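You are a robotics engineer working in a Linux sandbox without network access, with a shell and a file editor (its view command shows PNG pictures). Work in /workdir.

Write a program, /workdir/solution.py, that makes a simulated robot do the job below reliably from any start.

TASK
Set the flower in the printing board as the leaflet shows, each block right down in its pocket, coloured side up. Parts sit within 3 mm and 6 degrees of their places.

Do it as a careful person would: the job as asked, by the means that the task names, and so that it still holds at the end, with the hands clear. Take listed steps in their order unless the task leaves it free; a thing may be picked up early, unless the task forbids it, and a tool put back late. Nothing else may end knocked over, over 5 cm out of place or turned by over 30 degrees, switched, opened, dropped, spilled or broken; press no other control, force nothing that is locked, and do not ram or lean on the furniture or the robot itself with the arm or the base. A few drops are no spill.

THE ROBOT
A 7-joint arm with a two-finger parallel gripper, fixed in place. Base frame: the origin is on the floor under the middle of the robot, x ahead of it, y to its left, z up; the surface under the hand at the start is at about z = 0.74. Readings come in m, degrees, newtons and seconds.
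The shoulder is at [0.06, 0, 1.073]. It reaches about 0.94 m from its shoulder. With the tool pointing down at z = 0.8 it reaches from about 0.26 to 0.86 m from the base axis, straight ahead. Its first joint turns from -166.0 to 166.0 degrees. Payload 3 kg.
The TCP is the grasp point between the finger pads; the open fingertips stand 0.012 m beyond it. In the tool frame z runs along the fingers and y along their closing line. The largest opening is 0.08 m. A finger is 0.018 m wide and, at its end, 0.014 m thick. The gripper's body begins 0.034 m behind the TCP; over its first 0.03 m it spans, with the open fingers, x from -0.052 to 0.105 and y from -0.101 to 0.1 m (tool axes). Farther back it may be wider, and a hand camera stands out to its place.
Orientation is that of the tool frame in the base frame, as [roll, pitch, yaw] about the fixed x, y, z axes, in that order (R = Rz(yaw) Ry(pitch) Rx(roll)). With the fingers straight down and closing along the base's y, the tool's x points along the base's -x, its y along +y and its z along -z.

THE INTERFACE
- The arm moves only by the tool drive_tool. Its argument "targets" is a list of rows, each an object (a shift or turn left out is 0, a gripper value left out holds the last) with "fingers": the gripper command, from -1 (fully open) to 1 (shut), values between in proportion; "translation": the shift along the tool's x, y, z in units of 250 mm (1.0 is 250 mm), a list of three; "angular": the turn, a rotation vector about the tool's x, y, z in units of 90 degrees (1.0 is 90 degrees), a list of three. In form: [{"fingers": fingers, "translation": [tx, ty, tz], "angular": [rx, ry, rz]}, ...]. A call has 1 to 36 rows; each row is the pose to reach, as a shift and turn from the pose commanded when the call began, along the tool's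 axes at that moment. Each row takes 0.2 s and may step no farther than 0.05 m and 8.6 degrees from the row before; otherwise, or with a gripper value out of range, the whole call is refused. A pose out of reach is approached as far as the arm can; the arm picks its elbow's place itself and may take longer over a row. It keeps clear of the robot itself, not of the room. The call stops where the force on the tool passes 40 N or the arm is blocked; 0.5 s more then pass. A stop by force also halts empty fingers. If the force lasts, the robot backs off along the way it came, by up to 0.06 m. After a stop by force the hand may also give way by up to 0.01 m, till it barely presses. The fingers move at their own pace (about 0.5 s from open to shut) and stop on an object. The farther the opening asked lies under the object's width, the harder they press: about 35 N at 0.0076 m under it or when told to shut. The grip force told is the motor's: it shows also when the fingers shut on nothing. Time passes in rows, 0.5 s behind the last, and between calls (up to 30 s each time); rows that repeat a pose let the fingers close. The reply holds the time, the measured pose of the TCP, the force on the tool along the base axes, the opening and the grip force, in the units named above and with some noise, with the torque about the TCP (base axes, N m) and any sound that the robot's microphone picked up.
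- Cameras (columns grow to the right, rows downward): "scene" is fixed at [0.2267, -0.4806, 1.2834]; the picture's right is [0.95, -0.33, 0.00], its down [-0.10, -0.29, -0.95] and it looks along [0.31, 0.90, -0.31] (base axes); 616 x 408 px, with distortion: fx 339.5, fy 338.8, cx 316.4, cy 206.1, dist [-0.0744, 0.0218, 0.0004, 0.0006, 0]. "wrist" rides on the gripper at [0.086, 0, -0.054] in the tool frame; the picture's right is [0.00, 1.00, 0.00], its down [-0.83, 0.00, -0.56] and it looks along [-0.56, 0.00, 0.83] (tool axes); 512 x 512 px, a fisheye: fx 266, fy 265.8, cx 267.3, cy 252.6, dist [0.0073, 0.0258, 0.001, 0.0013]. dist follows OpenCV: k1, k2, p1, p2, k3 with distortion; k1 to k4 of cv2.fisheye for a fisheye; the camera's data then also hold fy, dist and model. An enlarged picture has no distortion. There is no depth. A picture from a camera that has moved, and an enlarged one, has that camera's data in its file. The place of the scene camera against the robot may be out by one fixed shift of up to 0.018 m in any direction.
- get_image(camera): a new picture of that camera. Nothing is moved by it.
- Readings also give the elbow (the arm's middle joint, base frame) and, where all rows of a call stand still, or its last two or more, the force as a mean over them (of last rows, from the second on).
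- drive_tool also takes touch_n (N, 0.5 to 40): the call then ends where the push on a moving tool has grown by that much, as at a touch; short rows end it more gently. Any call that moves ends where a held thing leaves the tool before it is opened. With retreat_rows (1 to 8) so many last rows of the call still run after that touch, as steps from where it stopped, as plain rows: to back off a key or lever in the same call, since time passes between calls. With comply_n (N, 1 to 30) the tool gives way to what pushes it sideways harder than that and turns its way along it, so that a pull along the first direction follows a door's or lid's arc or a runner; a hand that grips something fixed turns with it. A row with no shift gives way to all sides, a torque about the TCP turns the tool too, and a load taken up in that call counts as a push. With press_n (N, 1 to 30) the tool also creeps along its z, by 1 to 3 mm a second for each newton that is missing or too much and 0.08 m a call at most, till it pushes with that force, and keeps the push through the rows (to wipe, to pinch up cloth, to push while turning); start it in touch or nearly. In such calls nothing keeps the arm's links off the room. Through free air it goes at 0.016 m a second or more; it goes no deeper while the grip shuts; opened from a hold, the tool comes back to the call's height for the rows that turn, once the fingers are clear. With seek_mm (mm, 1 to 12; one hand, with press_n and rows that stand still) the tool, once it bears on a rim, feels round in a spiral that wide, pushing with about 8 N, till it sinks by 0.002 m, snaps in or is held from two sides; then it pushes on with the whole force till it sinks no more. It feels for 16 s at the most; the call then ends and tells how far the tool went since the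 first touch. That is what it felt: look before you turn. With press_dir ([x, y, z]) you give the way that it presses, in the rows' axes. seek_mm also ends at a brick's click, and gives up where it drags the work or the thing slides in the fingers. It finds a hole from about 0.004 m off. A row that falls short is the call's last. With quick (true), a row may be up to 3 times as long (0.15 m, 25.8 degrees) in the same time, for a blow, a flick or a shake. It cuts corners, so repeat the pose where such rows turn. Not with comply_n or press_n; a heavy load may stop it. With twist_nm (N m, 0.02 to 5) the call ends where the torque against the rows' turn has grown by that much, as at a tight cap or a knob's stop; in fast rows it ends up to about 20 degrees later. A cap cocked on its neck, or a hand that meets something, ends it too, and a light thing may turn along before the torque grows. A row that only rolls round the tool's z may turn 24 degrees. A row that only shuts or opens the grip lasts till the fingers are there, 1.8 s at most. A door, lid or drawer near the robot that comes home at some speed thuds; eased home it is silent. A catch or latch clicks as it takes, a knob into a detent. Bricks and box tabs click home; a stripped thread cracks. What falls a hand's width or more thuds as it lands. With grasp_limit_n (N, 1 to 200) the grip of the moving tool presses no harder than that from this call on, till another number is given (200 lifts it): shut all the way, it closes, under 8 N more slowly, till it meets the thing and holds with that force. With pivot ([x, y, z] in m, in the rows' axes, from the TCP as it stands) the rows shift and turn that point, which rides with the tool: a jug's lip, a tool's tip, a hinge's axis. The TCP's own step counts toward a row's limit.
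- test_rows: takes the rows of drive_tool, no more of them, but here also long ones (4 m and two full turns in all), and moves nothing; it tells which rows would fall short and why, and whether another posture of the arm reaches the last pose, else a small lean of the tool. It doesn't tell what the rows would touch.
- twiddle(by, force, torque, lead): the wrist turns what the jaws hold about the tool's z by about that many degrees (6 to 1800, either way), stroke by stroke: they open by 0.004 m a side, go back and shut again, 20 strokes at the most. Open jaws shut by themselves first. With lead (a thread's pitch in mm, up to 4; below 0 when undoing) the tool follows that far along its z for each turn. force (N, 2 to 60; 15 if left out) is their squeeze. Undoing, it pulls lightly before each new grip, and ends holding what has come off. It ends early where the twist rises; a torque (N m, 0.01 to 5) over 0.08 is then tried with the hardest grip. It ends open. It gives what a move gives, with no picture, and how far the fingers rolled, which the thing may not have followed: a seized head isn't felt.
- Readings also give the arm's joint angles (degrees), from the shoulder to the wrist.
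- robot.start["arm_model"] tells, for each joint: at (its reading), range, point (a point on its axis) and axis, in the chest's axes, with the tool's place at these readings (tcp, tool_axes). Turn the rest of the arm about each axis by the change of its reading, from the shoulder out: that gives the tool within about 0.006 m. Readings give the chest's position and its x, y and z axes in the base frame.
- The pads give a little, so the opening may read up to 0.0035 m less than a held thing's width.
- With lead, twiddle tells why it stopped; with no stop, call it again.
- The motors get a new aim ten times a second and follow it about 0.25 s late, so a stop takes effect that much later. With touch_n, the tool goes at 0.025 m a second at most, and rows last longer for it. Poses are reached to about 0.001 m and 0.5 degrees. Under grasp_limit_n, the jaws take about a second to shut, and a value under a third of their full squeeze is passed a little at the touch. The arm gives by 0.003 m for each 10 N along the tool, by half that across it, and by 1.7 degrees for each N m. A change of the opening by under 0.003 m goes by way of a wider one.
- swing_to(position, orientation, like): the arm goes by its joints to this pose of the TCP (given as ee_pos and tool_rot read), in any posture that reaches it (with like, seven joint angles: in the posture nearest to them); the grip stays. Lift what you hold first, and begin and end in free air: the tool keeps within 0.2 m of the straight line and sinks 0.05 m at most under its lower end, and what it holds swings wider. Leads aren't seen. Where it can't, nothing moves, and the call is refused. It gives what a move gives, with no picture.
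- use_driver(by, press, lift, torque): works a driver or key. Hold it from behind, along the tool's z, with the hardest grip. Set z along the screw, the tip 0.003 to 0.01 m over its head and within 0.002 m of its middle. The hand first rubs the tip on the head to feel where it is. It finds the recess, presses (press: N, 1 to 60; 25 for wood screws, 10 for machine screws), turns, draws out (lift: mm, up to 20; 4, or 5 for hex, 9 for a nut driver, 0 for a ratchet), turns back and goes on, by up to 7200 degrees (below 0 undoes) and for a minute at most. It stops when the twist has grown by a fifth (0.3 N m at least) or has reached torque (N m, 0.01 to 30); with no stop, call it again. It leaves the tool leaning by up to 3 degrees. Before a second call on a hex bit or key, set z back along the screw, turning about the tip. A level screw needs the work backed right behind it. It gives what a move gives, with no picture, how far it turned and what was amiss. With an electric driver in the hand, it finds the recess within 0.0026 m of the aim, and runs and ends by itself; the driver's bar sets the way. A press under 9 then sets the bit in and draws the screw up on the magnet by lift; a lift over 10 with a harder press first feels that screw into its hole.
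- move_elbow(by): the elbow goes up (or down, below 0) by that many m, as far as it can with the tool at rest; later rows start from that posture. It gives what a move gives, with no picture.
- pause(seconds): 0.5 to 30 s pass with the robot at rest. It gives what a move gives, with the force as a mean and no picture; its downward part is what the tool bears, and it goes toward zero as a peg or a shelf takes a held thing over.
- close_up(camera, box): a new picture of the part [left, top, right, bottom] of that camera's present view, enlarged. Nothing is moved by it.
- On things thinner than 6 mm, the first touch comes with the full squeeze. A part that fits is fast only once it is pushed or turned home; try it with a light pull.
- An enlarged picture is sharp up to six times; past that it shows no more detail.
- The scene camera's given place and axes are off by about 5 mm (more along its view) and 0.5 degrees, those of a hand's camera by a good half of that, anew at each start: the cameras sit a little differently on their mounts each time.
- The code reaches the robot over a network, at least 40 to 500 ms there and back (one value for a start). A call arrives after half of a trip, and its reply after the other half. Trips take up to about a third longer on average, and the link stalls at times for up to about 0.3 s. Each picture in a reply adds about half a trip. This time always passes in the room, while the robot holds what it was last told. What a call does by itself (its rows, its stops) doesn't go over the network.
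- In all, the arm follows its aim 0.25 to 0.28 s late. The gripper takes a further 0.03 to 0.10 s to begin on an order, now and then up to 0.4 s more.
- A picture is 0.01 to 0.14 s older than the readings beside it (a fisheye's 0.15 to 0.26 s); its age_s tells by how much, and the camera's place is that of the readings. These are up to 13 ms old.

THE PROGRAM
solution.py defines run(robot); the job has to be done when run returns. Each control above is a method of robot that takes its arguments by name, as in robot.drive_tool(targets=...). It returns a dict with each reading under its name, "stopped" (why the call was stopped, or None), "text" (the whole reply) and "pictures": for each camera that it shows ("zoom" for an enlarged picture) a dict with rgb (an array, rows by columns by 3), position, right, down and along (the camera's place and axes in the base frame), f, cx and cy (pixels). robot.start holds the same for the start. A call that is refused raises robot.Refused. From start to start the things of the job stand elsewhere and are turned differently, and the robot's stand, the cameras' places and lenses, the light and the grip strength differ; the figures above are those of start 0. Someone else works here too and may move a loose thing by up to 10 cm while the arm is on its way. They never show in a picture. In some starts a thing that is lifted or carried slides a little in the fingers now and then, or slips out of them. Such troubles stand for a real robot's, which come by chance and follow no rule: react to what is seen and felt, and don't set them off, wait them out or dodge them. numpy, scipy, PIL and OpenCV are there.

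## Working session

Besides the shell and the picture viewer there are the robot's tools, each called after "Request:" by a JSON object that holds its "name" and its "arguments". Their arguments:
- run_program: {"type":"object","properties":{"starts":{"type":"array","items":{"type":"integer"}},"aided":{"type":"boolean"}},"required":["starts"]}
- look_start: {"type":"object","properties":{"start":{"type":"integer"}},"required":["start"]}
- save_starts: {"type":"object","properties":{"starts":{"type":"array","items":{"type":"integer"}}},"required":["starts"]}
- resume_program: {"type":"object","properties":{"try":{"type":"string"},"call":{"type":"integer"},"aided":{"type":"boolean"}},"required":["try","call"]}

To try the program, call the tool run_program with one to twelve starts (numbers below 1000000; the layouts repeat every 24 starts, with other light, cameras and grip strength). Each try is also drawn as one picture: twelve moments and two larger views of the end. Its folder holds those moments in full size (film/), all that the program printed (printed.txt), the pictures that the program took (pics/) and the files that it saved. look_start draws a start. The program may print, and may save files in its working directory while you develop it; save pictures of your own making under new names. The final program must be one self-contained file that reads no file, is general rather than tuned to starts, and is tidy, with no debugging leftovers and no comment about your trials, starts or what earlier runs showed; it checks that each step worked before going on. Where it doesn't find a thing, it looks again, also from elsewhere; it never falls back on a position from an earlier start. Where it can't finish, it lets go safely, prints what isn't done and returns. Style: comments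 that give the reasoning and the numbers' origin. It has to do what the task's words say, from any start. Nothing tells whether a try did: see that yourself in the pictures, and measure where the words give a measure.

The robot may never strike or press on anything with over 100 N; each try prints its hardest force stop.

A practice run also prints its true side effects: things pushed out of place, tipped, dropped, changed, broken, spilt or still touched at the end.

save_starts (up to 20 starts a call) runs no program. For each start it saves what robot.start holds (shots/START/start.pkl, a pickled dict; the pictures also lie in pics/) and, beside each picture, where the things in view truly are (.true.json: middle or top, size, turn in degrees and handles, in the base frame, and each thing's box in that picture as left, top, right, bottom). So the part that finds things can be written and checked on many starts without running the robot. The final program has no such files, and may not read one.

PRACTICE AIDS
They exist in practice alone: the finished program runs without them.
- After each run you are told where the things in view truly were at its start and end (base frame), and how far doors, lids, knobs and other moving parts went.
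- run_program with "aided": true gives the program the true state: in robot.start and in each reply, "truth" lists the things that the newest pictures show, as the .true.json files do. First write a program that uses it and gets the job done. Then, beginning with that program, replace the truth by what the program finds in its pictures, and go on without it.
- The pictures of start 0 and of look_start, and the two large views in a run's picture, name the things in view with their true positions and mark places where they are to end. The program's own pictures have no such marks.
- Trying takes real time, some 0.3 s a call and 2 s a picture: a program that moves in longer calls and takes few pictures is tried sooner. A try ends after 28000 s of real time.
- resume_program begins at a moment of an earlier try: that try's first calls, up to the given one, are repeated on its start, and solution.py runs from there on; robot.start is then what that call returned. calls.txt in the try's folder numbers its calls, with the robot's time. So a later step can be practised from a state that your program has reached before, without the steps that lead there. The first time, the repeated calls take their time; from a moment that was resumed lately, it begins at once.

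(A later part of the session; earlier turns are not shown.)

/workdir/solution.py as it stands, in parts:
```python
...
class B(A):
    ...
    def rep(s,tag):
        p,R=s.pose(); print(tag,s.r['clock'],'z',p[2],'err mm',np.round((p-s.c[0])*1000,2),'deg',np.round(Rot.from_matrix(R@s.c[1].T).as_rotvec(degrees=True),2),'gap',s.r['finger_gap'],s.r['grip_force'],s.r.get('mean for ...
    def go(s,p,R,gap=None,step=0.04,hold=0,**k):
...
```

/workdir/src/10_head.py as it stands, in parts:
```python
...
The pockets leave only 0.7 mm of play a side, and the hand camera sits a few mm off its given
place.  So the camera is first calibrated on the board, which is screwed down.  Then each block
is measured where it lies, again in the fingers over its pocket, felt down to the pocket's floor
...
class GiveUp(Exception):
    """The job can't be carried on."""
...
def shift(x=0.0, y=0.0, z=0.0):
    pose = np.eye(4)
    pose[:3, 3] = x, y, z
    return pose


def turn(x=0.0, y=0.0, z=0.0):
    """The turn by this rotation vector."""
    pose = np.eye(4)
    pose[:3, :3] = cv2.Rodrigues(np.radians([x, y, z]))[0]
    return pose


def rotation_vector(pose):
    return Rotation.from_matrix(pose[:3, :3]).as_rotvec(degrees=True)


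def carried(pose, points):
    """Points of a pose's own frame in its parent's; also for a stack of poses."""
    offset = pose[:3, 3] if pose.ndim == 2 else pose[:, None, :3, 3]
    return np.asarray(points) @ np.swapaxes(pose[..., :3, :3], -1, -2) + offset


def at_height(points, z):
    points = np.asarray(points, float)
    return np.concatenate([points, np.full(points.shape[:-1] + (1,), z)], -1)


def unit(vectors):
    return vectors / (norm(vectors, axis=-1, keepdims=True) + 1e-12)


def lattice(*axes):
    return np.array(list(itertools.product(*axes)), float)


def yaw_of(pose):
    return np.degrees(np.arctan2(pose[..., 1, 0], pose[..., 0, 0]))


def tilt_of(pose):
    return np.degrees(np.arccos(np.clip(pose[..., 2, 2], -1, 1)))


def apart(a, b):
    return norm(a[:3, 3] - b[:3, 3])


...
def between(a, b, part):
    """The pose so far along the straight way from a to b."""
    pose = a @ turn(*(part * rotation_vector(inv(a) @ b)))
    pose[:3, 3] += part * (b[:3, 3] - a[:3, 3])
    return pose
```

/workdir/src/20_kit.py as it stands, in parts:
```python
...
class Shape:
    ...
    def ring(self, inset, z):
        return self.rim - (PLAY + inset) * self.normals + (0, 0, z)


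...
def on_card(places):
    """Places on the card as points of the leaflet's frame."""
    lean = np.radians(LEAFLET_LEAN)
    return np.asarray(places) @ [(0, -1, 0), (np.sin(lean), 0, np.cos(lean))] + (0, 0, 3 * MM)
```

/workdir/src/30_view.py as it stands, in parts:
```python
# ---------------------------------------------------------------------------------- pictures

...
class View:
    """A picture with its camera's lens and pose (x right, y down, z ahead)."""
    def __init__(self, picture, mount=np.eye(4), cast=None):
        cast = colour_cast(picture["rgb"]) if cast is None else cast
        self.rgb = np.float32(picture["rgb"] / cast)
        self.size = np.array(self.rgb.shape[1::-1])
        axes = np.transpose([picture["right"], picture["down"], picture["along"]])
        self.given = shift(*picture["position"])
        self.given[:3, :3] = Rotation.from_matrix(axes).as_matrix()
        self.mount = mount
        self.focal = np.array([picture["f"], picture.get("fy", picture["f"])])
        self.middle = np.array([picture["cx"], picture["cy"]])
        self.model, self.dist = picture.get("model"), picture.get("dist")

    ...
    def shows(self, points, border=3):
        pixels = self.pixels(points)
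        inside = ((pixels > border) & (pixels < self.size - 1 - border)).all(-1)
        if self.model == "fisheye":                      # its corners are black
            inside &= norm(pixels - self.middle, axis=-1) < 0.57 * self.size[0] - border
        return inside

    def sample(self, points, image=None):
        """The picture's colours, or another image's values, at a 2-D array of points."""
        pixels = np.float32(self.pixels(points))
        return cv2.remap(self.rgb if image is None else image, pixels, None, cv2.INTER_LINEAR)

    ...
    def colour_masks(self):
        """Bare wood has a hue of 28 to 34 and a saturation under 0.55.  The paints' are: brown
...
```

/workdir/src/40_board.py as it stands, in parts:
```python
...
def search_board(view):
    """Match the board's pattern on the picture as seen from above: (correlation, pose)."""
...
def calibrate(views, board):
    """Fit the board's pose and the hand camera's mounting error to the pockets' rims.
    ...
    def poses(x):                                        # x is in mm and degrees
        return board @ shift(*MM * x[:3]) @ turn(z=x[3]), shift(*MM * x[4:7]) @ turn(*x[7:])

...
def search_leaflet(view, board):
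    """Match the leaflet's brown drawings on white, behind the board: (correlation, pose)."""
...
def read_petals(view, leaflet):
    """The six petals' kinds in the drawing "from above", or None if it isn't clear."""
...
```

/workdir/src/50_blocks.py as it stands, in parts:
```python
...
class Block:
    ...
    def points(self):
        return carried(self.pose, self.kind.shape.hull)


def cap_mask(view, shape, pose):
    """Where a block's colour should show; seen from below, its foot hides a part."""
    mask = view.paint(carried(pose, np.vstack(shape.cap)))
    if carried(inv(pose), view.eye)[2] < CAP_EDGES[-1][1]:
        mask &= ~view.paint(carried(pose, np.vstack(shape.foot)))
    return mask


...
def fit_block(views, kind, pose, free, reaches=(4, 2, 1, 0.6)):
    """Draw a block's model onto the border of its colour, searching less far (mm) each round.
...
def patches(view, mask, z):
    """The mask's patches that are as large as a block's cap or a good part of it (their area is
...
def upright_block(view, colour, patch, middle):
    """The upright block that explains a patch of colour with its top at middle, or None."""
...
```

```bash
cd /workdir/src; cat > 60_arm.py <<'E'
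# ----------------------------------------------------------------------------------- the arm

DOWN = turn(y=180)           # fingers down, the hand camera looking along x
WIDEST = 0.08
FINGERTIP = 12 * MM          # beyond the TCP
# Points of the tool's frame, after its given sizes: one finger's end, from its pad outward; and
# the body with the camera.
FINGER = MM * lattice(np.linspace(-9, 9, 5), np.linspace(0, 14, 4), (12, 0))
HAND = MM * np.vstack([lattice((-35, 0, 35), np.linspace(-101, 101, 13), (-34, -100)),
                       lattice((-52, 50, 70, 90, 108), (-24, -8, 8, 24), (-34, -70))])


def heading_of(tool):
    return np.degrees(np.arctan2(-tool[..., 0, 1], tool[..., 1, 1]))


def wrapped(angle):
    """An angle of the hand against the arm, in the turn that is centred on the last joint's range."""
    return (angle + 135) % 360 - 135


class Arm:
    """Drives the tool to poses of the base frame and tells which poses suit the arm."""

    def __init__(self, robot):
        self.robot, self.reading = robot, robot.start
        self.aim = self.pose                             # the commanded pose, which rows start from
        model = robot.start["arm_model"]
        shoulder, elbow, wrist = (np.array(model["point"][joint]) for joint in (0, 3, 4))
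        self.shoulder = shoulder + robot.start["chest position"]
        self.upper, self.fore = norm(elbow - shoulder), norm(wrist - elbow)
        self.crank = np.arccos(unit(wrist - elbow) @ model["axis"][4])
        self.hand = (model["tcp"] - wrist) @ model["axis"][6]
        self.offset = norm(np.cross(model["tcp"] - wrist, model["axis"][6]))

    @property
    def pose(self):
        pose = shift(*self.reading["ee_pos"])
        pose[:3, :3] = Rotation.from_euler("xyz", self.reading["tool_rot"], degrees=True).as_matrix()
        return pose

    @property
    def gap(self):
        return self.reading["finger_gap"]

    def strain(self, tools):
        """For a stack of tool poses: 0 where the arm is at ease, growing toward its full stretch
        and the wrist's stops, infinite beyond.  The elbow is taken to be up."""
        axis = tools[:, :3, 2]
        neck = wrist = tools[:, :3, 3] - self.hand * axis - self.shoulder
        out = unit(neck * (1, 1, 0))
        for _ in range(4):                               # the wrist's offset follows the forearm
            span = np.minimum(norm(wrist, axis=1), self.upper + self.fore - 1e-4)
            slope = (np.arccos((self.fore ** 2 + span ** 2 - self.upper ** 2) / (2 * self.fore * span))
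                     - np.arcsin(unit(wrist)[:, 2]) + self.crank)[:, None]
            forearm = out * np.cos(slope) - (0, 0, 1) * np.sin(slope)
            side = forearm + 0.15 * out                  # the elbow gives way where the two line up
            side = unit(side - axis * (side * axis).sum(1, keepdims=True))
            side *= np.sign((side * out).sum(1, keepdims=True))
            wrist = neck - self.offset * side
        spare = self.upper + self.fore - norm(wrist, axis=1)
        x, y = np.einsum("nik,ni->kn", tools[:, :3, :2], side)
        to_stop = 164 - abs(wrapped(np.degrees(np.arctan2(-y, -x))) - 45)
        cost = (np.maximum(0.04 - spare, 0) / 0.02) ** 2 + (np.maximum(25 - to_stop, 0) / 15) ** 2
        return np.where((spare > 0.008) & (to_stop > 0), cost, np.inf)

    def way(self, start, goal):
        """Rows' poses along a straight line, eased in and out.  The hand turns the way round
        that doesn't cross the last joint's stop."""
        headings, leans = [], []
        for tool in (start, goal):
            x, y = tool[:2, 3] - self.shoulder[:2]
            bearing = np.degrees(np.arctan2(y, x))
            headings.append(bearing + wrapped(heading_of(tool) - bearing))
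            leans.append(rotation_vector(turn(z=-headings[-1]) @ tool @ DOWN))
        swing, lean, travel = headings[1] - headings[0], leans[1] - leans[0], (goal - start)[:3, 3]
        # A row may be 0.05 m and 8.6 degrees long; the first and last are half steps.
        count = int(max(norm(travel) / 0.04, np.hypot(swing, norm(lean)) / 7.2)) + 1
        parts = np.r_[(np.arange(count) + 0.5) / count, 1]
        return [shift(*start[:3, 3] + part * travel) @ turn(z=headings[0] + part * swing)
                @ turn(*leans[0] + part * lean) @ DOWN for part in parts]

    def drive(self, poses, gap=None, **options):
        """Run through poses, one a row.  Tells whether it got to the end."""
        for first in range(0, len(poses), 36):
            part = poses[first:first + 36]
            rows = [{"translation": (step[:3, 3] / 0.25).tolist(),
                     "angular": (rotation_vector(step) / 90).tolist()}
                    for step in inv(self.aim) @ part]
            if gap is not None:
                rows[0]["fingers"] = float(np.clip(1 - 2 * gap / WIDEST, -1, 1))
            self.reading = self.robot.drive_tool(targets=rows, **options)
            if self.reading["stopped"] and "as was asked" not in self.reading["stopped"]: print("   STOP", self.reading["clock"], self.reading["stopped"], self.reading["ee_pos"], self.reading["joint angles"])  #DBG
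            if self.reading["stopped"]:                  # the command has moved to the tool
                self.aim = self.pose
                return False
            self.aim = part[-1]
        return True

    def move(self, goal, gap=None):
        return self.drive(self.way(self.aim, goal), gap)

    def feel(self, goal, touch_n, step=5 * MM):
        """Go straight toward goal till something is touched.  Tells whether the way was free."""
        angle = norm(rotation_vector(inv(self.aim) @ goal))
        count = int(max(apart(self.aim, goal) / step, angle / 4)) + 1
        return self.drive([between(self.aim, goal, (row + 1) / count) for row in range(count)],
                          touch_n=touch_n)

    def set_gap(self, gap):
        self.drive([self.aim] * 2, gap)

    def settle(self):
        """Pictures are up to 0.26 s older than their readings, so let the arm come to rest.
        After a stop the commanded pose is only known to the 1 mm by which the tool misses it;
        readings at rest average that error away."""
        self.reading = self.robot.pause(seconds=0.7)
        self.aim = between(self.aim, self.pose, 0.25)


E
cat > 70_plan.py <<'E'
# ---------------------------------------------------------------------------------- planning

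HOVER = 0.05                 # over a grip: the block is in mid picture, and lifted it clears the rest

Pocket = namedtuple("Pocket", "kind pose")               # the pose of a block that sits in it
# The tool in the block's frame as it takes hold, and once the pads have squared the block up.
Grip = namedtuple("Grip", "taking holding width gap cost")
Plan = namedtuple("Plan", "cost block grip pocket target")               # no pocket: set it aside


def grips(shape, yaws, pitches, rolls=(0,)):
    """Ways to take a block across its widest part.  The fingertips go 12 mm down its sides, as
    15 mm stand out of a pocket.  A yaw of 0 or 180 is square to it; a pitch, about the closing
    line, gains reach at no loss of hold; a roll is the last resort."""
    outline = shape.ring(0, 0)
    widest = shift(outline[outline[:, 1] > outline[:, 1].max() - 0.3 * MM, 0].mean())
    found = []
    for yaw in yaws:
        frame = widest @ turn(z=yaw)
        x, y, _ = carried(inv(frame), outline).T
        y = y[abs(x) < 10 * MM]                          # what lies between the 18 mm wide pads
        skew = 0 if shape is DISC else abs((yaw + 90) % 180 - 90)
        for pitch, roll in itertools.product(pitches, rolls):
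            contact = frame @ shift(0, (y.max() + y.min()) / 2, (abs(pitch) / 12 - 6) * MM)
            taking, holding = (contact @ turn(y=-pitch) @ turn(x=r) @ DOWN @ shift(z=-6 * MM)
                               for r in (roll, 0))
            cost = (pitch / 12) ** 2 + (roll / 4) ** 2 + min(skew / 15, 3) ** 2
            for room, tightness in ((8 * MM, 0), (5 * MM, 0.3), (2.5 * MM, 1.5)):
                gap = np.ptp(y) + 2 * room + abs(roll) * 0.2 * MM
                if gap <= WIDEST:
                    found.append(Grip(taking, holding, np.ptp(y), gap, cost + tightness))
    return found


class Obstacles:
    """A map of heights: the table, the board, blocks, and the leaflet with a margin of 12 mm."""
    CELL, HALF = 2 * MM, 700

    def __init__(self, board, leaflet, blocks):
        table = board[2, 3] - BOARD_THICKNESS
        self.heights = np.full((2 * self.HALF, 2 * self.HALF), table, np.float32)
        bodies = [carried(board, BOARD_CORNERS)] + [block.points for block in blocks]
        width, height = LEAFLET_SIZE
        for x, _, z in on_card(lattice([0], np.arange(0, height + 0.01, 0.005))):
            slab = lattice((x - 12 * MM, 0.25), np.array([-1, 1]) * (width / 2 + 12 * MM), [z])
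            bodies.append(carried(leaflet, slab))
        for body in sorted(bodies, key=lambda points: points[:, 2].max()):
            cv2.fillConvexPoly(self.heights, cv2.convexHull(self.cells(body)), float(body[:, 2].max()))

    def cells(self, points):
        return np.int32(np.clip(np.round(points[..., :2] / self.CELL) + self.HALF, 0, 2 * self.HALF - 1))

    def room(self, points):
        """How far each set of points keeps above everything."""
        cells = self.cells(points)
        return (points[..., 2] - self.heights[cells[..., 1], cells[..., 0]]).min(-1)

    def allow(self, tools, gaps):
        """Which of these tool poses are free, with the fingers so far open."""
        finger = FINGER + np.multiply.outer(np.broadcast_to(gaps, len(tools)), [(0, 0.5, 0)])
        fingers = np.concatenate([finger, finger * (1, -1, 1)], 1)
        return (self.room(carried(tools, fingers)) > MM) & (self.room(carried(tools, HAND)) > 5 * MM)


def effort(arm, obstacles, tools, gaps):
    tools = np.array(tools)
    return np.where(obstacles.allow(tools, gaps), arm.strain(tools), np.inf)


def taking_costs(arm, obstacles, pose, choices):
    return (effort(arm, obstacles, [pose @ grip.taking for grip in choices],
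                   [grip.gap for grip in choices]) + [grip.cost for grip in choices])


def direct_plan(arm, obstacles, block, pockets):
    """The easiest way to take a block straight to one of these pockets."""
    shape = block.kind.shape
    choices = grips(shape, sorted({0, 180, *shape.fitting_turns}), range(-15, 26, 5))
    taking = block.pose @ [grip.taking for grip in choices]
    # Small costs for travel and turning make the choice stay put as the hand comes near.
    costs = (taking_costs(arm, obstacles, block.pose, choices)
             + 2 * norm(taking[:, :2, 3] - arm.aim[:2, 3], axis=1)
             + 0.15 * norm(taking[:, :3, :3] - arm.aim[:3, :3], axis=(1, 2)))
    best = Plan(np.inf, block, None, None, None)
    for pocket, angle in itertools.product(pockets, shape.fitting_turns):
        target = pocket.pose @ turn(z=angle)
        setting = target @ [grip.holding for grip in choices]
        total = (costs + effort(arm, obstacles, setting, [grip.width + RELEASE for grip in choices])
                 + 0.1 * norm(taking[:, :3, :3] - setting[:, :3, :3], axis=(1, 2)))
        if total.min() < best.cost:
            best = Plan(total.min(), block, choices[total.argmin()], pocket, target)
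    return best


def aside_plan(arm, obstacles, block, pockets, spots):
    """The easiest way to move a block to one of these spots, turned to suit the next grip."""
    choices = grips(block.kind.shape, range(0, 360, 15), range(-20, 41, 5), range(-15, 16, 5))
    costs = taking_costs(arm, obstacles, block.pose, choices)
    targets = [spot @ turn(z=yaw) for spot in spots for yaw in range(0, 360, 30)]
    onward = [min(direct_plan(arm, obstacles, Block(block.kind, target), pockets).cost, 20)
              + 0.1 * norm(target - block.pose) for target in targets]
    for index in np.argsort(costs)[:30]:
        grip = choices[index]
        total = effort(arm, obstacles, targets @ grip.holding, grip.gap) + onward
        if np.isfinite(costs[index] + total.min()):
            return Plan(costs[index] + DETOUR, block, grip, None, targets[total.argmin()])
    return Plan(np.inf, block, None, None, None)


E
sed -i 's/^HOVER = .*/&\nRELEASE = 6 * MM             # the fingers open by this much to let go among set blocks\nDETOUR = 6                   # a second grip is worth a lean of 30 degrees, in the plans'"'"' costs/' 70_plan.py
cat > 80_job.py <<'E'
# ----------------------------------------------------------------------------------- the job

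class Job:
    def __init__(self, robot):
        self.robot, self.arm = robot, Arm(robot)
        self.mount, self.cast = np.eye(4), None          # of the hand camera
        self.wide = View(robot.start["pictures"]["wrist"])
        self.camera = inv(self.arm.pose) @ self.wide.given
        self.board = self.leaflet = None
        self.pockets = []
        self.filled = []                                 # the pockets that are seen to be
        self.loose = []                                  # all other blocks, as last seen

    @property
    def table(self):
        return self.board[2, 3] - BOARD_THICKNESS

    def empty_pockets(self, kind):
        return [pocket for pocket in self.pockets
                if pocket.kind is kind and not any(pocket is other for other in self.filled)]

    def obstacles(self, without=None):
        blocks = [Block(*pocket) for pocket in self.filled] + self.loose
        return Obstacles(self.board, self.leaflet, [block for block in blocks if block is not without])

    # Moving about

    def travel(self, goal, gap=None):
        """Go to a pose over the table: straight, or else by way of places that are higher and
        farther from the leaflet, where the arm is also less stretched."""
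        arm, obstacles = self.arm, self.obstacles()
        routes = []
        for back, up in ((0, 0), (0.07, 0), (0.14, 0), (0.07, 0.03), (0.14, 0.06)):
            aside = shift(*-back * self.board[:2, 0], up)
            stops = [arm.aim, aside @ arm.aim, aside @ goal, goal] if back else [arm.aim, goal]
            route = [pose for leg in zip(stops, stops[1:]) for pose in arm.way(*leg)]
            tools = np.array(route)
            routes.append(((~obstacles.allow(tools, max(arm.gap, gap or 0))).sum(),
                           np.isinf(arm.strain(tools)).sum(), len(routes), route))
            if routes[-1][:2] == (0, 0):
                break
        if len(routes) > 1: print("   routes", [r[:3] for r in routes])  #DBG
        return arm.drive(min(routes)[-1], gap)

    def rise(self):
        """Straight up, till a held block clears one that stands on the board."""
        lack = self.table + BLOCK_HEIGHT + HOVER - self.arm.aim[2, 3]
        return lack < 2 * MM or self.arm.move(shift(z=lack) @ self.arm.aim)

    def outlook(self, x, y, z, heading, lean):
        """A tool pose over the board's frame, drawn toward the robot till it is in easy reach."""
        tool = self.board @ shift(x, y, z) @ turn(z=heading) @ turn(y=-lean) @ DOWN
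        inward = unit(self.arm.shoulder[:2] - tool[:2, 3])
        steps = np.arange(0, 0.2, 0.01)
        tools = np.array([shift(*inward * step) @ tool for step in steps])
        return tools[np.argmin(self.arm.strain(tools) + 10 * steps)]

    # Looking

    def picture(self):
        self.arm.settle()
        return View(self.robot.get_image(camera="wrist")["pictures"]["wrist"], self.mount, self.cast)

    def close_up(self, points, margin=0.1):
        """An enlarged picture of the hand camera that holds these points."""
        self.wide.given, self.wide.mount = self.arm.pose @ self.camera, self.mount
        pixels = self.wide.pixels(points)
        half = min((0.5 + margin) * np.ptp(pixels, axis=0).max(), 0.38 * self.wide.size.min())
        middle = np.clip((pixels.min(0) + pixels.max(0)) / 2, half, self.wide.size - 1 - half)
        box = [int(side) for side in (*middle - half, *middle + half)]
        return View(self.robot.close_up(camera="wrist", box=box)["pictures"]["zoom"],
                    self.mount, self.cast)

    def board_guesses(self):
        """Where the board may be: by the first pictures, then by new ones from along the table."""
        found = [search_board(View(picture)) for picture in self.robot.start["pictures"].values()]
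        for bearing in (0, 35, 70, 0, -35, -70, None):
            yield from (pose for score, pose in sorted(found, key=lambda f: -f[0]) if score > 0.35)
            if bearing is not None:
                self.arm.move(turn(z=bearing) @ shift(0.5, 0, TABLE_Z + 0.28) @ DOWN)
                found = [search_board(self.picture()), search_board(self.scene_view())]

    def scene_view(self):
        return View(self.robot.get_image(camera="scene")["pictures"]["scene"])

    def find_board(self):
        """Confirm a guess from above, higher than the leaflet's top."""
        for guess in self.board_guesses():
            x, y = carried(guess, BOARD_MIDDLE)[:2] - self.arm.shoulder[:2]
            self.arm.move(shift(*self.arm.shoulder[:2]) @ turn(z=np.degrees(np.arctan2(y, x)))
                          @ shift(np.clip(np.hypot(x, y) - 0.04, 0.4, 0.68), 0, TABLE_Z + 0.29)
                          @ turn(y=-8) @ DOWN, WIDEST)
            view = self.picture()
            score, self.board = search_board(view)
            print("board", round(score, 2), self.board[:3, 3], yaw_of(self.board))  #DBG
            if score > 0.5:
                self.cast = view.cast
                return view
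        raise GiveUp("the board wasn't found")

    def find_leaflet(self, view):
        score, pose = search_leaflet(view, self.board)
        print("leaflet", round(score, 2), (inv(self.board) @ pose)[:2, 3], yaw_of(inv(self.board) @ pose))  #DBG
        if score > 0.65:
            self.leaflet = pose
        return score > 0.65

    def read_leaflet(self, view):
        """The kinds of the six petals, from the leaflet's drawing of the finished board."""
        for sideways in (0.0, 0.08, -0.08, 0.0):
            if self.find_leaflet(view) or self.find_leaflet(self.scene_view()):
                flower = carried(self.leaflet, on_card(DRAWN_FLOWER + lattice(*[(-0.05, 0.05)] * 2)))
                sideways += carried(inv(self.board), flower.mean(0))[1]
            self.arm.move(self.outlook(-0.06, sideways, 0.2, 0, 18))
            view = self.picture()
            if self.find_leaflet(view):
                flower = carried(self.leaflet, on_card(DRAWN_FLOWER + lattice(*[(-0.05, 0.05)] * 2)))
                petals = read_petals(self.close_up(flower), self.leaflet)
                if petals:
                    return petals
        raise GiveUp("the leaflet couldn't be read")

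    def measure_board(self):
        """Calibrate on the board from three headings and several leans.  The hand stands so that
        all pockets are in the picture and none behind a finger."""
        views = []
        for higher in (0.0, 0.03):
            for x, y, z, heading, lean in ((-0.13, 0, 0.17, 0, 18), (-0.05, -0.01, 0.15, -90, 0),
                                           (0.06, 0, 0.16, 0, -18), (-0.05, 0.01, 0.15, 90, 0)):
                self.travel(self.outlook(x, y, z + higher, heading, lean))
                self.arm.settle()
                views.append(self.close_up(carried(self.board, BOARD_CORNERS), margin=-0.05))
            board, mount, agreed = calibrate(views, self.board)
            print("calibrated", board[:3, 3] / MM, yaw_of(board), mount[:3, 3] / MM, rotation_vector(mount), agreed)  #DBG
            if agreed > 0.6:
                self.board, self.mount = board, mount
                return
        raise GiveUp("the pockets couldn't be measured")

    def look(self):
        """Bring the loose blocks up to date with a new picture.  Gives those seen in it."""
        view = self.picture()
        masks = view.colour_masks()
        for pocket in self.filled:
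            known = np.uint8(cap_mask(view, pocket.kind.shape, pocket.pose))
            masks[pocket.kind.colour] &= ~cv2.dilate(known, np.ones((5, 5))).astype(bool)
        seen = []
        for colour, mask in masks.items():
            for base in (self.table, self.board[2, 3]):
                for patch, middle in patches(view, mask, base + BLOCK_HEIGHT):
                    if self.worth_a_look(view, middle) and self.over_board(middle) == (base > self.table):
                        block = upright_block(view, colour, patch, middle)
                        seen += [block] if block else []

        def gone(block):
            top = carried(block.pose, 0.6 * block.kind.shape.cap[0])
            return (self.worth_a_look(view, top[0]) and self.in_sight(view, top)
                    and view.sample(top[None], np.float32(masks[block.kind.colour])).mean() < 0.4)

        for b in self.loose:  #DBG
            if gone(b): print("   gone", b.kind.name, b.pose[:3, 3])  #DBG
        self.loose = seen + [old for old in self.loose if not gone(old)
                             and all(apart(old.pose, new.pose) > 0.015 for new in seen)]
        return seen

    def over_board(self, point):
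        place = carried(inv(self.board), point)[:2]
        return bool((place > BOARD_CORNERS[0, :2]).all() and (place < BOARD_CORNERS[2, :2]).all())

    def worth_a_look(self, view, point):
        """Not seen at a grazing angle (under 25 degrees), and not a drawing on the leaflet."""
        x, y, _ = carried(inv(self.leaflet), point)
        return unit(view.eye - point)[2] > 0.42 and (x < 0 or abs(y) > LEAFLET_SIZE[0] / 2)

    def in_sight(self, view, points):
        """In the picture, and in front of the fingertips."""
        to_tool = self.camera @ inv(view.given)
        eye, sight = carried(to_tool, view.eye), (points - view.eye) @ to_tool[:3, :3].T
        passing = eye[0] + sight[:, 0] * (FINGERTIP - eye[2]) / np.maximum(sight[:, 2], 1e-6)
        return view.shows(points, border=10).all() and passing.min() > 12 * MM

    def missing(self, kind):
        return len(self.empty_pockets(kind)) - sum(block.kind is kind for block in self.loose)

    def survey(self):
        """Look over the table on both sides of the board and in front of it."""
        for x, y, heading in ((-0.06, 0.25, 90), (-0.08, 0.42, 90), (-0.16, 0.1, 0),
                              (-0.16, -0.1, 0), (-0.06, -0.25, -90), (-0.08, -0.42, -90)):
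            self.travel(self.outlook(x, y, 0.15, heading, -8), WIDEST)
            self.look()
        for b in self.loose: print("   seen", b.kind.name, b.pose[:3, 3] / MM, round(yaw_of(b.pose), 1))  #DBG

    # Handling

    def spots(self, without):
        """The three roomiest places on the table beside the board, at a middling reach."""
        places = lattice(np.arange(-0.2, 0.01, 0.02), np.r_[-0.36:-0.17:0.02, 0.18:0.37:0.02])
        places = carried(self.board, at_height(places, BLOCK_HEIGHT - BOARD_THICKNESS))
        room = np.full(len(places), 0.085)               # for the stalk, with fingers around it
        for block in self.loose:
            if block is not without:
                room = np.minimum(room, norm(places[:, None] - block.points, axis=2).min(1))
        reach = norm(places[:, :2] - self.arm.shoulder[:2], axis=1)
        merit = 5 * room - abs(reach - 0.62) - 0.3 * norm(places - without.pose[:3, 3], axis=1)
        return [shift(*places[index]) for index in np.argsort(-merit)[:3]]

    def plan(self, kind):
        """What to do next for this step of the leaflet.  A block on the board goes first, as it
        may lie over a pocket."""
        blocks = ([block for block in self.loose if self.over_board(block.pose[:3, 3])]
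                  or [block for block in self.loose if block.kind is kind])
        plans = [direct_plan(self.arm, self.obstacles(block), block, self.empty_pockets(kind))
                 for block in blocks if block.kind is kind]
        if all(plan.cost > DETOUR for plan in plans):
            plans += [aside_plan(self.arm, self.obstacles(block), block,
                                 self.empty_pockets(block.kind), self.spots(block)) for block in blocks]
        return min((plan for plan in plans if np.isfinite(plan.cost)),
                   key=lambda plan: plan.cost, default=None)

    def approach(self, kind):
        """Come over a block and see it there, since it may have been moved.  Gives the plan."""
        seen = []
        for _ in range(6):
            plan = self.plan(kind)
            if plan is None:
                break
            hover = shift(z=HOVER) @ plan.block.pose @ plan.grip.taking
            print("   plan", plan.block.kind.name, round(plan.cost, 2), "direct" if plan.pocket else "ASIDE", plan.block.pose[:3, 3] / MM, round(yaw_of(plan.block.pose), 1), "grip", np.round(Rotation.from_matrix((plan.grip.taking @ DOWN)[:3, :3]).as_euler("ZYX", degrees=True)), round(plan.grip.gap - plan.grip.width, 3))  #DBG
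            if plan.block in seen and apart(hover, self.arm.aim) < 0.03:
                if self.travel(hover, plan.grip.gap):
                    return plan
            self.travel(hover, plan.grip.gap)
            seen = self.look()
            if plan.block in self.loose:                 # neither seen again nor seen to be gone
                print("   not confirmed")  #DBG
                self.loose.remove(plan.block)
        return None

    def take(self, plan):
        """Grip and lift.  Tells whether the block is in the fingers."""
        arm, tool = self.arm, plan.block.pose @ plan.grip.taking
        if arm.feel(tool, touch_n=5):
            arm.set_gap(0)
            print("   gripped", arm.gap, plan.grip.width, (arm.pose - tool)[:3, 3] / MM)  #DBG
            # The pads give by up to 3.5 mm; a block that is only set aside may be held any way.
            if self.holding() and (not plan.pocket or abs(arm.gap + MM - plan.grip.width) < 3 * MM):
                self.loose.remove(plan.block)
                arm.move(shift(z=HOVER) @ arm.aim)
                return self.holding()
            arm.set_gap(plan.grip.gap)
        arm.move(shift(z=HOVER) @ tool)
        return False

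    def holding(self):
        return self.arm.gap > 6 * MM and self.arm.reading["grip_force"] > 3

    def held_pose(self, kind, expected):
        """Measure the block in the tool's frame; None if it isn't near the expected pose."""
        self.arm.settle()
        tool = self.arm.pose
        view = self.close_up(carried(tool @ expected, kind.shape.hull), margin=0.15)
        pose, agreed = fit_block([view], kind, tool @ expected, FREE)
        d = inv(expected) @ inv(tool) @ pose; print("   held", d[:3, 3] / MM, rotation_vector(d), round(agreed, 2))  #DBG
        return inv(tool) @ pose if agreed > 0.6 else None

    def insert(self, plan):
        """Feel the held block down to its pocket's floor.  Tells whether it is in the pocket."""
        arm, held = self.arm, inv(plan.grip.holding)

        def tool_for(height):                            # of the block's foot over the rim
            return shift(z=POCKET_DEPTH + height) @ plan.target @ inv(held)

        def miss():
            return (arm.pose @ held - plan.target)[:3, 3] - (0, 0, POCKET_DEPTH)

        arm.feel(tool_for(8 * MM), touch_n=3)
        for _ in range(4):
            held = self.held_pose(plan.block.kind, held) if self.holding() else None
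            if held is None:
                return False
            arm.feel(tool_for(2 * MM), touch_n=3, step=2 * MM)
            print("   above", miss() / MM)  #DBG
            arm.feel(tool_for(-POCKET_DEPTH - 2 * MM), touch_n=3, step=0.8 * MM)
            print("   down", miss() / MM, arm.reading["contact_force"])  #DBG
            if miss()[2] < -2 * MM:
                if miss()[2] > MM - POCKET_DEPTH:
                    arm.feel(tool_for(-POCKET_DEPTH - 2 * MM), touch_n=8, step=0.8 * MM)
                    print("   down2", miss() / MM, arm.reading["contact_force"])  #DBG
                return True
            arm.move(tool_for(4 * MM))
        return False

    def let_go(self, gap):
        self.arm.set_gap(gap)
        self.arm.move(shift(z=HOVER) @ self.arm.aim)

    def sits(self, pocket, view):
        """Whether the picture shows the right block level and right down in this pocket."""
        pose, agreed = fit_block([view], pocket.kind, pocket.pose, FREE)
        d = inv(pocket.pose) @ pose; print("   sits", d[:3, 3] / MM, rotation_vector(d), round(agreed, 2))  #DBG
        return agreed > 0.6 and apart(pose, pocket.pose) < 2.5 * MM and tilt_of(pose) < 4

    def set_down(self, plan):
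        tool = plan.target @ plan.grip.holding
        self.arm.feel(shift(z=8 * MM) @ tool, touch_n=3)
        self.arm.feel(shift(z=-8 * MM) @ tool, touch_n=3, step=1.5 * MM)
        self.let_go(min(self.arm.gap + 2 * RELEASE, WIDEST))

    def step(self, kind):
        plan = self.approach(kind)
        if plan is None:
            self.survey()
            return
        if not self.take(plan):
            return
        over = plan.target @ plan.grip.holding
        over[2, 3] += self.table + BLOCK_HEIGHT + HOVER - plan.target[2, 3]
        if not self.travel(over) or not self.holding():
            print("   LOST", self.arm.reading["text"])  #DBG
            self.let_go(WIDEST)
            self.look()
            return
        if not plan.pocket:
            self.set_down(plan)
            self.look()
            return
        self.insert(plan)
        self.let_go(plan.grip.width + RELEASE)
        self.arm.settle()
        if self.sits(plan.pocket, self.close_up(Block(*plan.pocket).points)):
            self.filled.append(plan.pocket)
        else:
            self.look()

    def work(self):
        petals = self.read_leaflet(self.find_board())
        print("petals", [k.colour for k in petals])  #DBG
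        self.measure_board()
        seat = shift(z=BLOCK_HEIGHT - POCKET_DEPTH)
        self.pockets = [Pocket(kind, self.board @ pose @ seat)
                        for kind, (_, pose) in zip([CENTRE, *petals, STALK, LEAVES, LEAVES], RIMS)]
        import pickle; pickle.dump((self.board, self.mount, self.cast, self.leaflet, self.camera), open("cal.pkl", "wb"))  #DBG
        self.survey()
        for kind in KINDS:
            for _ in range(4 + 3 * kind.count):
                if self.empty_pockets(kind):
                    print("==", kind.name, self.arm.reading["clock"])  #DBG
                    self.step(kind)
        self.travel(self.outlook(-0.05, 0, 0.2, 0, 0))
        print("filled", len(self.filled))  #DBG


E
cat > 90_run.py <<'E'
def run(robot):
    np.set_printoptions(precision=2, suppress=True, linewidth=200)  #DBG
    job = Job(robot)
    try:
        job.work()
    except GiveUp as trouble:
        print("Not done:", trouble)
    print(" " * 1700)  #DBG
E
sed -i 's/        cast = colour_cast(picture\["rgb"\]) if cast is None else cast/        self.cast = colour_cast(picture["rgb"]) if cast is None else cast/; s/picture\["rgb"\] \/ cast)/picture["rgb"] \/ self.cast)/' 30_view.py
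cat > ../build.sh <<'E'
#!/bin/bash
cd /workdir
if [ "$1" = final ]; then cat src/[0-9]*.py | grep -v '#DBG' > solution.py; else cat src/[0-9]*.py > solution.py; fi
python3 -c "import ast;ast.parse(open('/workdir/solution.py').read())"; wc -l solution.py
E
chmod +x ../build.sh; ../build.sh
```

```text
1104 solution.py
```

Request:
{"name": "run_program", "arguments": {"starts": [5]}}

```text
start 5: the program ran to its end; ended at 1563 s after 933 calls; force stops 3, the hardest at 45 N; side effects: none; picture: runs/005_start5/film.png
truly, at the start (base frame, m): flower centre block middle [0.505, 0.172, 0.751], turned 135.0 degrees; yellow petal block middle [0.733, 0.107, 0.752], turned -35.0 degrees; orange petal block middle [0.632, -0.216, 0.752], turned 165.0 degrees; yellow petal block middle [0.539, -0.233, 0.752], turned 118.0 degrees; orange petal block middle [0.65, 0.104, 0.752], turned 24.0 degrees; yellow petal block middle [0.812, -0.229, 0.752], turned -153.0 degrees; orange petal block middle [0.77, 0.244, 0.752], turned -14.0 degrees; stalk block middle [0.769, -0.418, 0.751], turned 0.0 degrees; leaf block middle [0.773, -0.304, 0.752], turned -95.0 degrees; leaf block middle [0.6, 0.292, 0.752], turned 24.0 degrees
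truly, at the end (base frame, m): flower centre block middle [0.775, -0.051, 0.763], turned 135.0 degrees; yellow petal block middle [0.775, -0.106, 0.764], turned -90.0 degrees; orange petal block middle [0.727, -0.077, 0.764], turned -149.0 degrees; yellow petal block middle [0.642, -0.103, 0.768], turned 127.0 degrees; orange petal block middle [0.775, 0.006, 0.764], turned 90.0 degrees; yellow petal block middle [0.727, -0.022, 0.764], turned 150.0 degrees; orange petal block middle [0.823, -0.078, 0.764], turned -30.0 degrees; stalk block middle [0.649, -0.051, 0.764], turned 0.0 degrees; leaf block middle [0.643, -0.099, 0.792], turned -56.0 degrees; leaf block middle [0.641, 0.003, 0.764], turned 60.0 degrees; flower leaflet middle [1.024, -0.065, 0.873], turned -86.0 degrees
down [ 6.67  1.94 25.34] [0.1, 1.0, 1.5]
   sits [2.76 1.87 2.01] [-2.74 -3.21 -6.39] 0.25
== leaf 1293.0
== leaf 1321.1
== leaf 1352.8
== leaf 1383.9
== leaf 1416.0
   seen yellow petal [ 763.98 -107.47  782.3 ] 90.5
== leaf 1447.1
   plan yellow petal 6.0 ASIDE [ 763.98 -107.47  782.3 ] 90.5 grip [180.  -0.   0.] 0.016
   not confirmed
   seen yellow petal [ 763.99 -108.07  782.3 ] 89.5
== leaf 1483.2
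   plan yellow petal 6.0 ASIDE [ 763.99 -108.07  782.3 ] 89.5 grip [180.  -0.   0.] 0.016
   not confirmed
   seen yellow petal [ 763.88 -107.91  782.3 ] 89.8
== leaf 1519.8
   plan yellow petal 6.0 ASIDE [ 763.88 -107.91  782.3 ] 89.8 grip [ 0. -0.  0.] 0.016
   not confirmed
   plan orange petal 6.0 ASIDE [775.65 -11.85 782.3 ] -85.2 grip [180.  -0.   0.] 0.016
   not confirmed
filled 4
```

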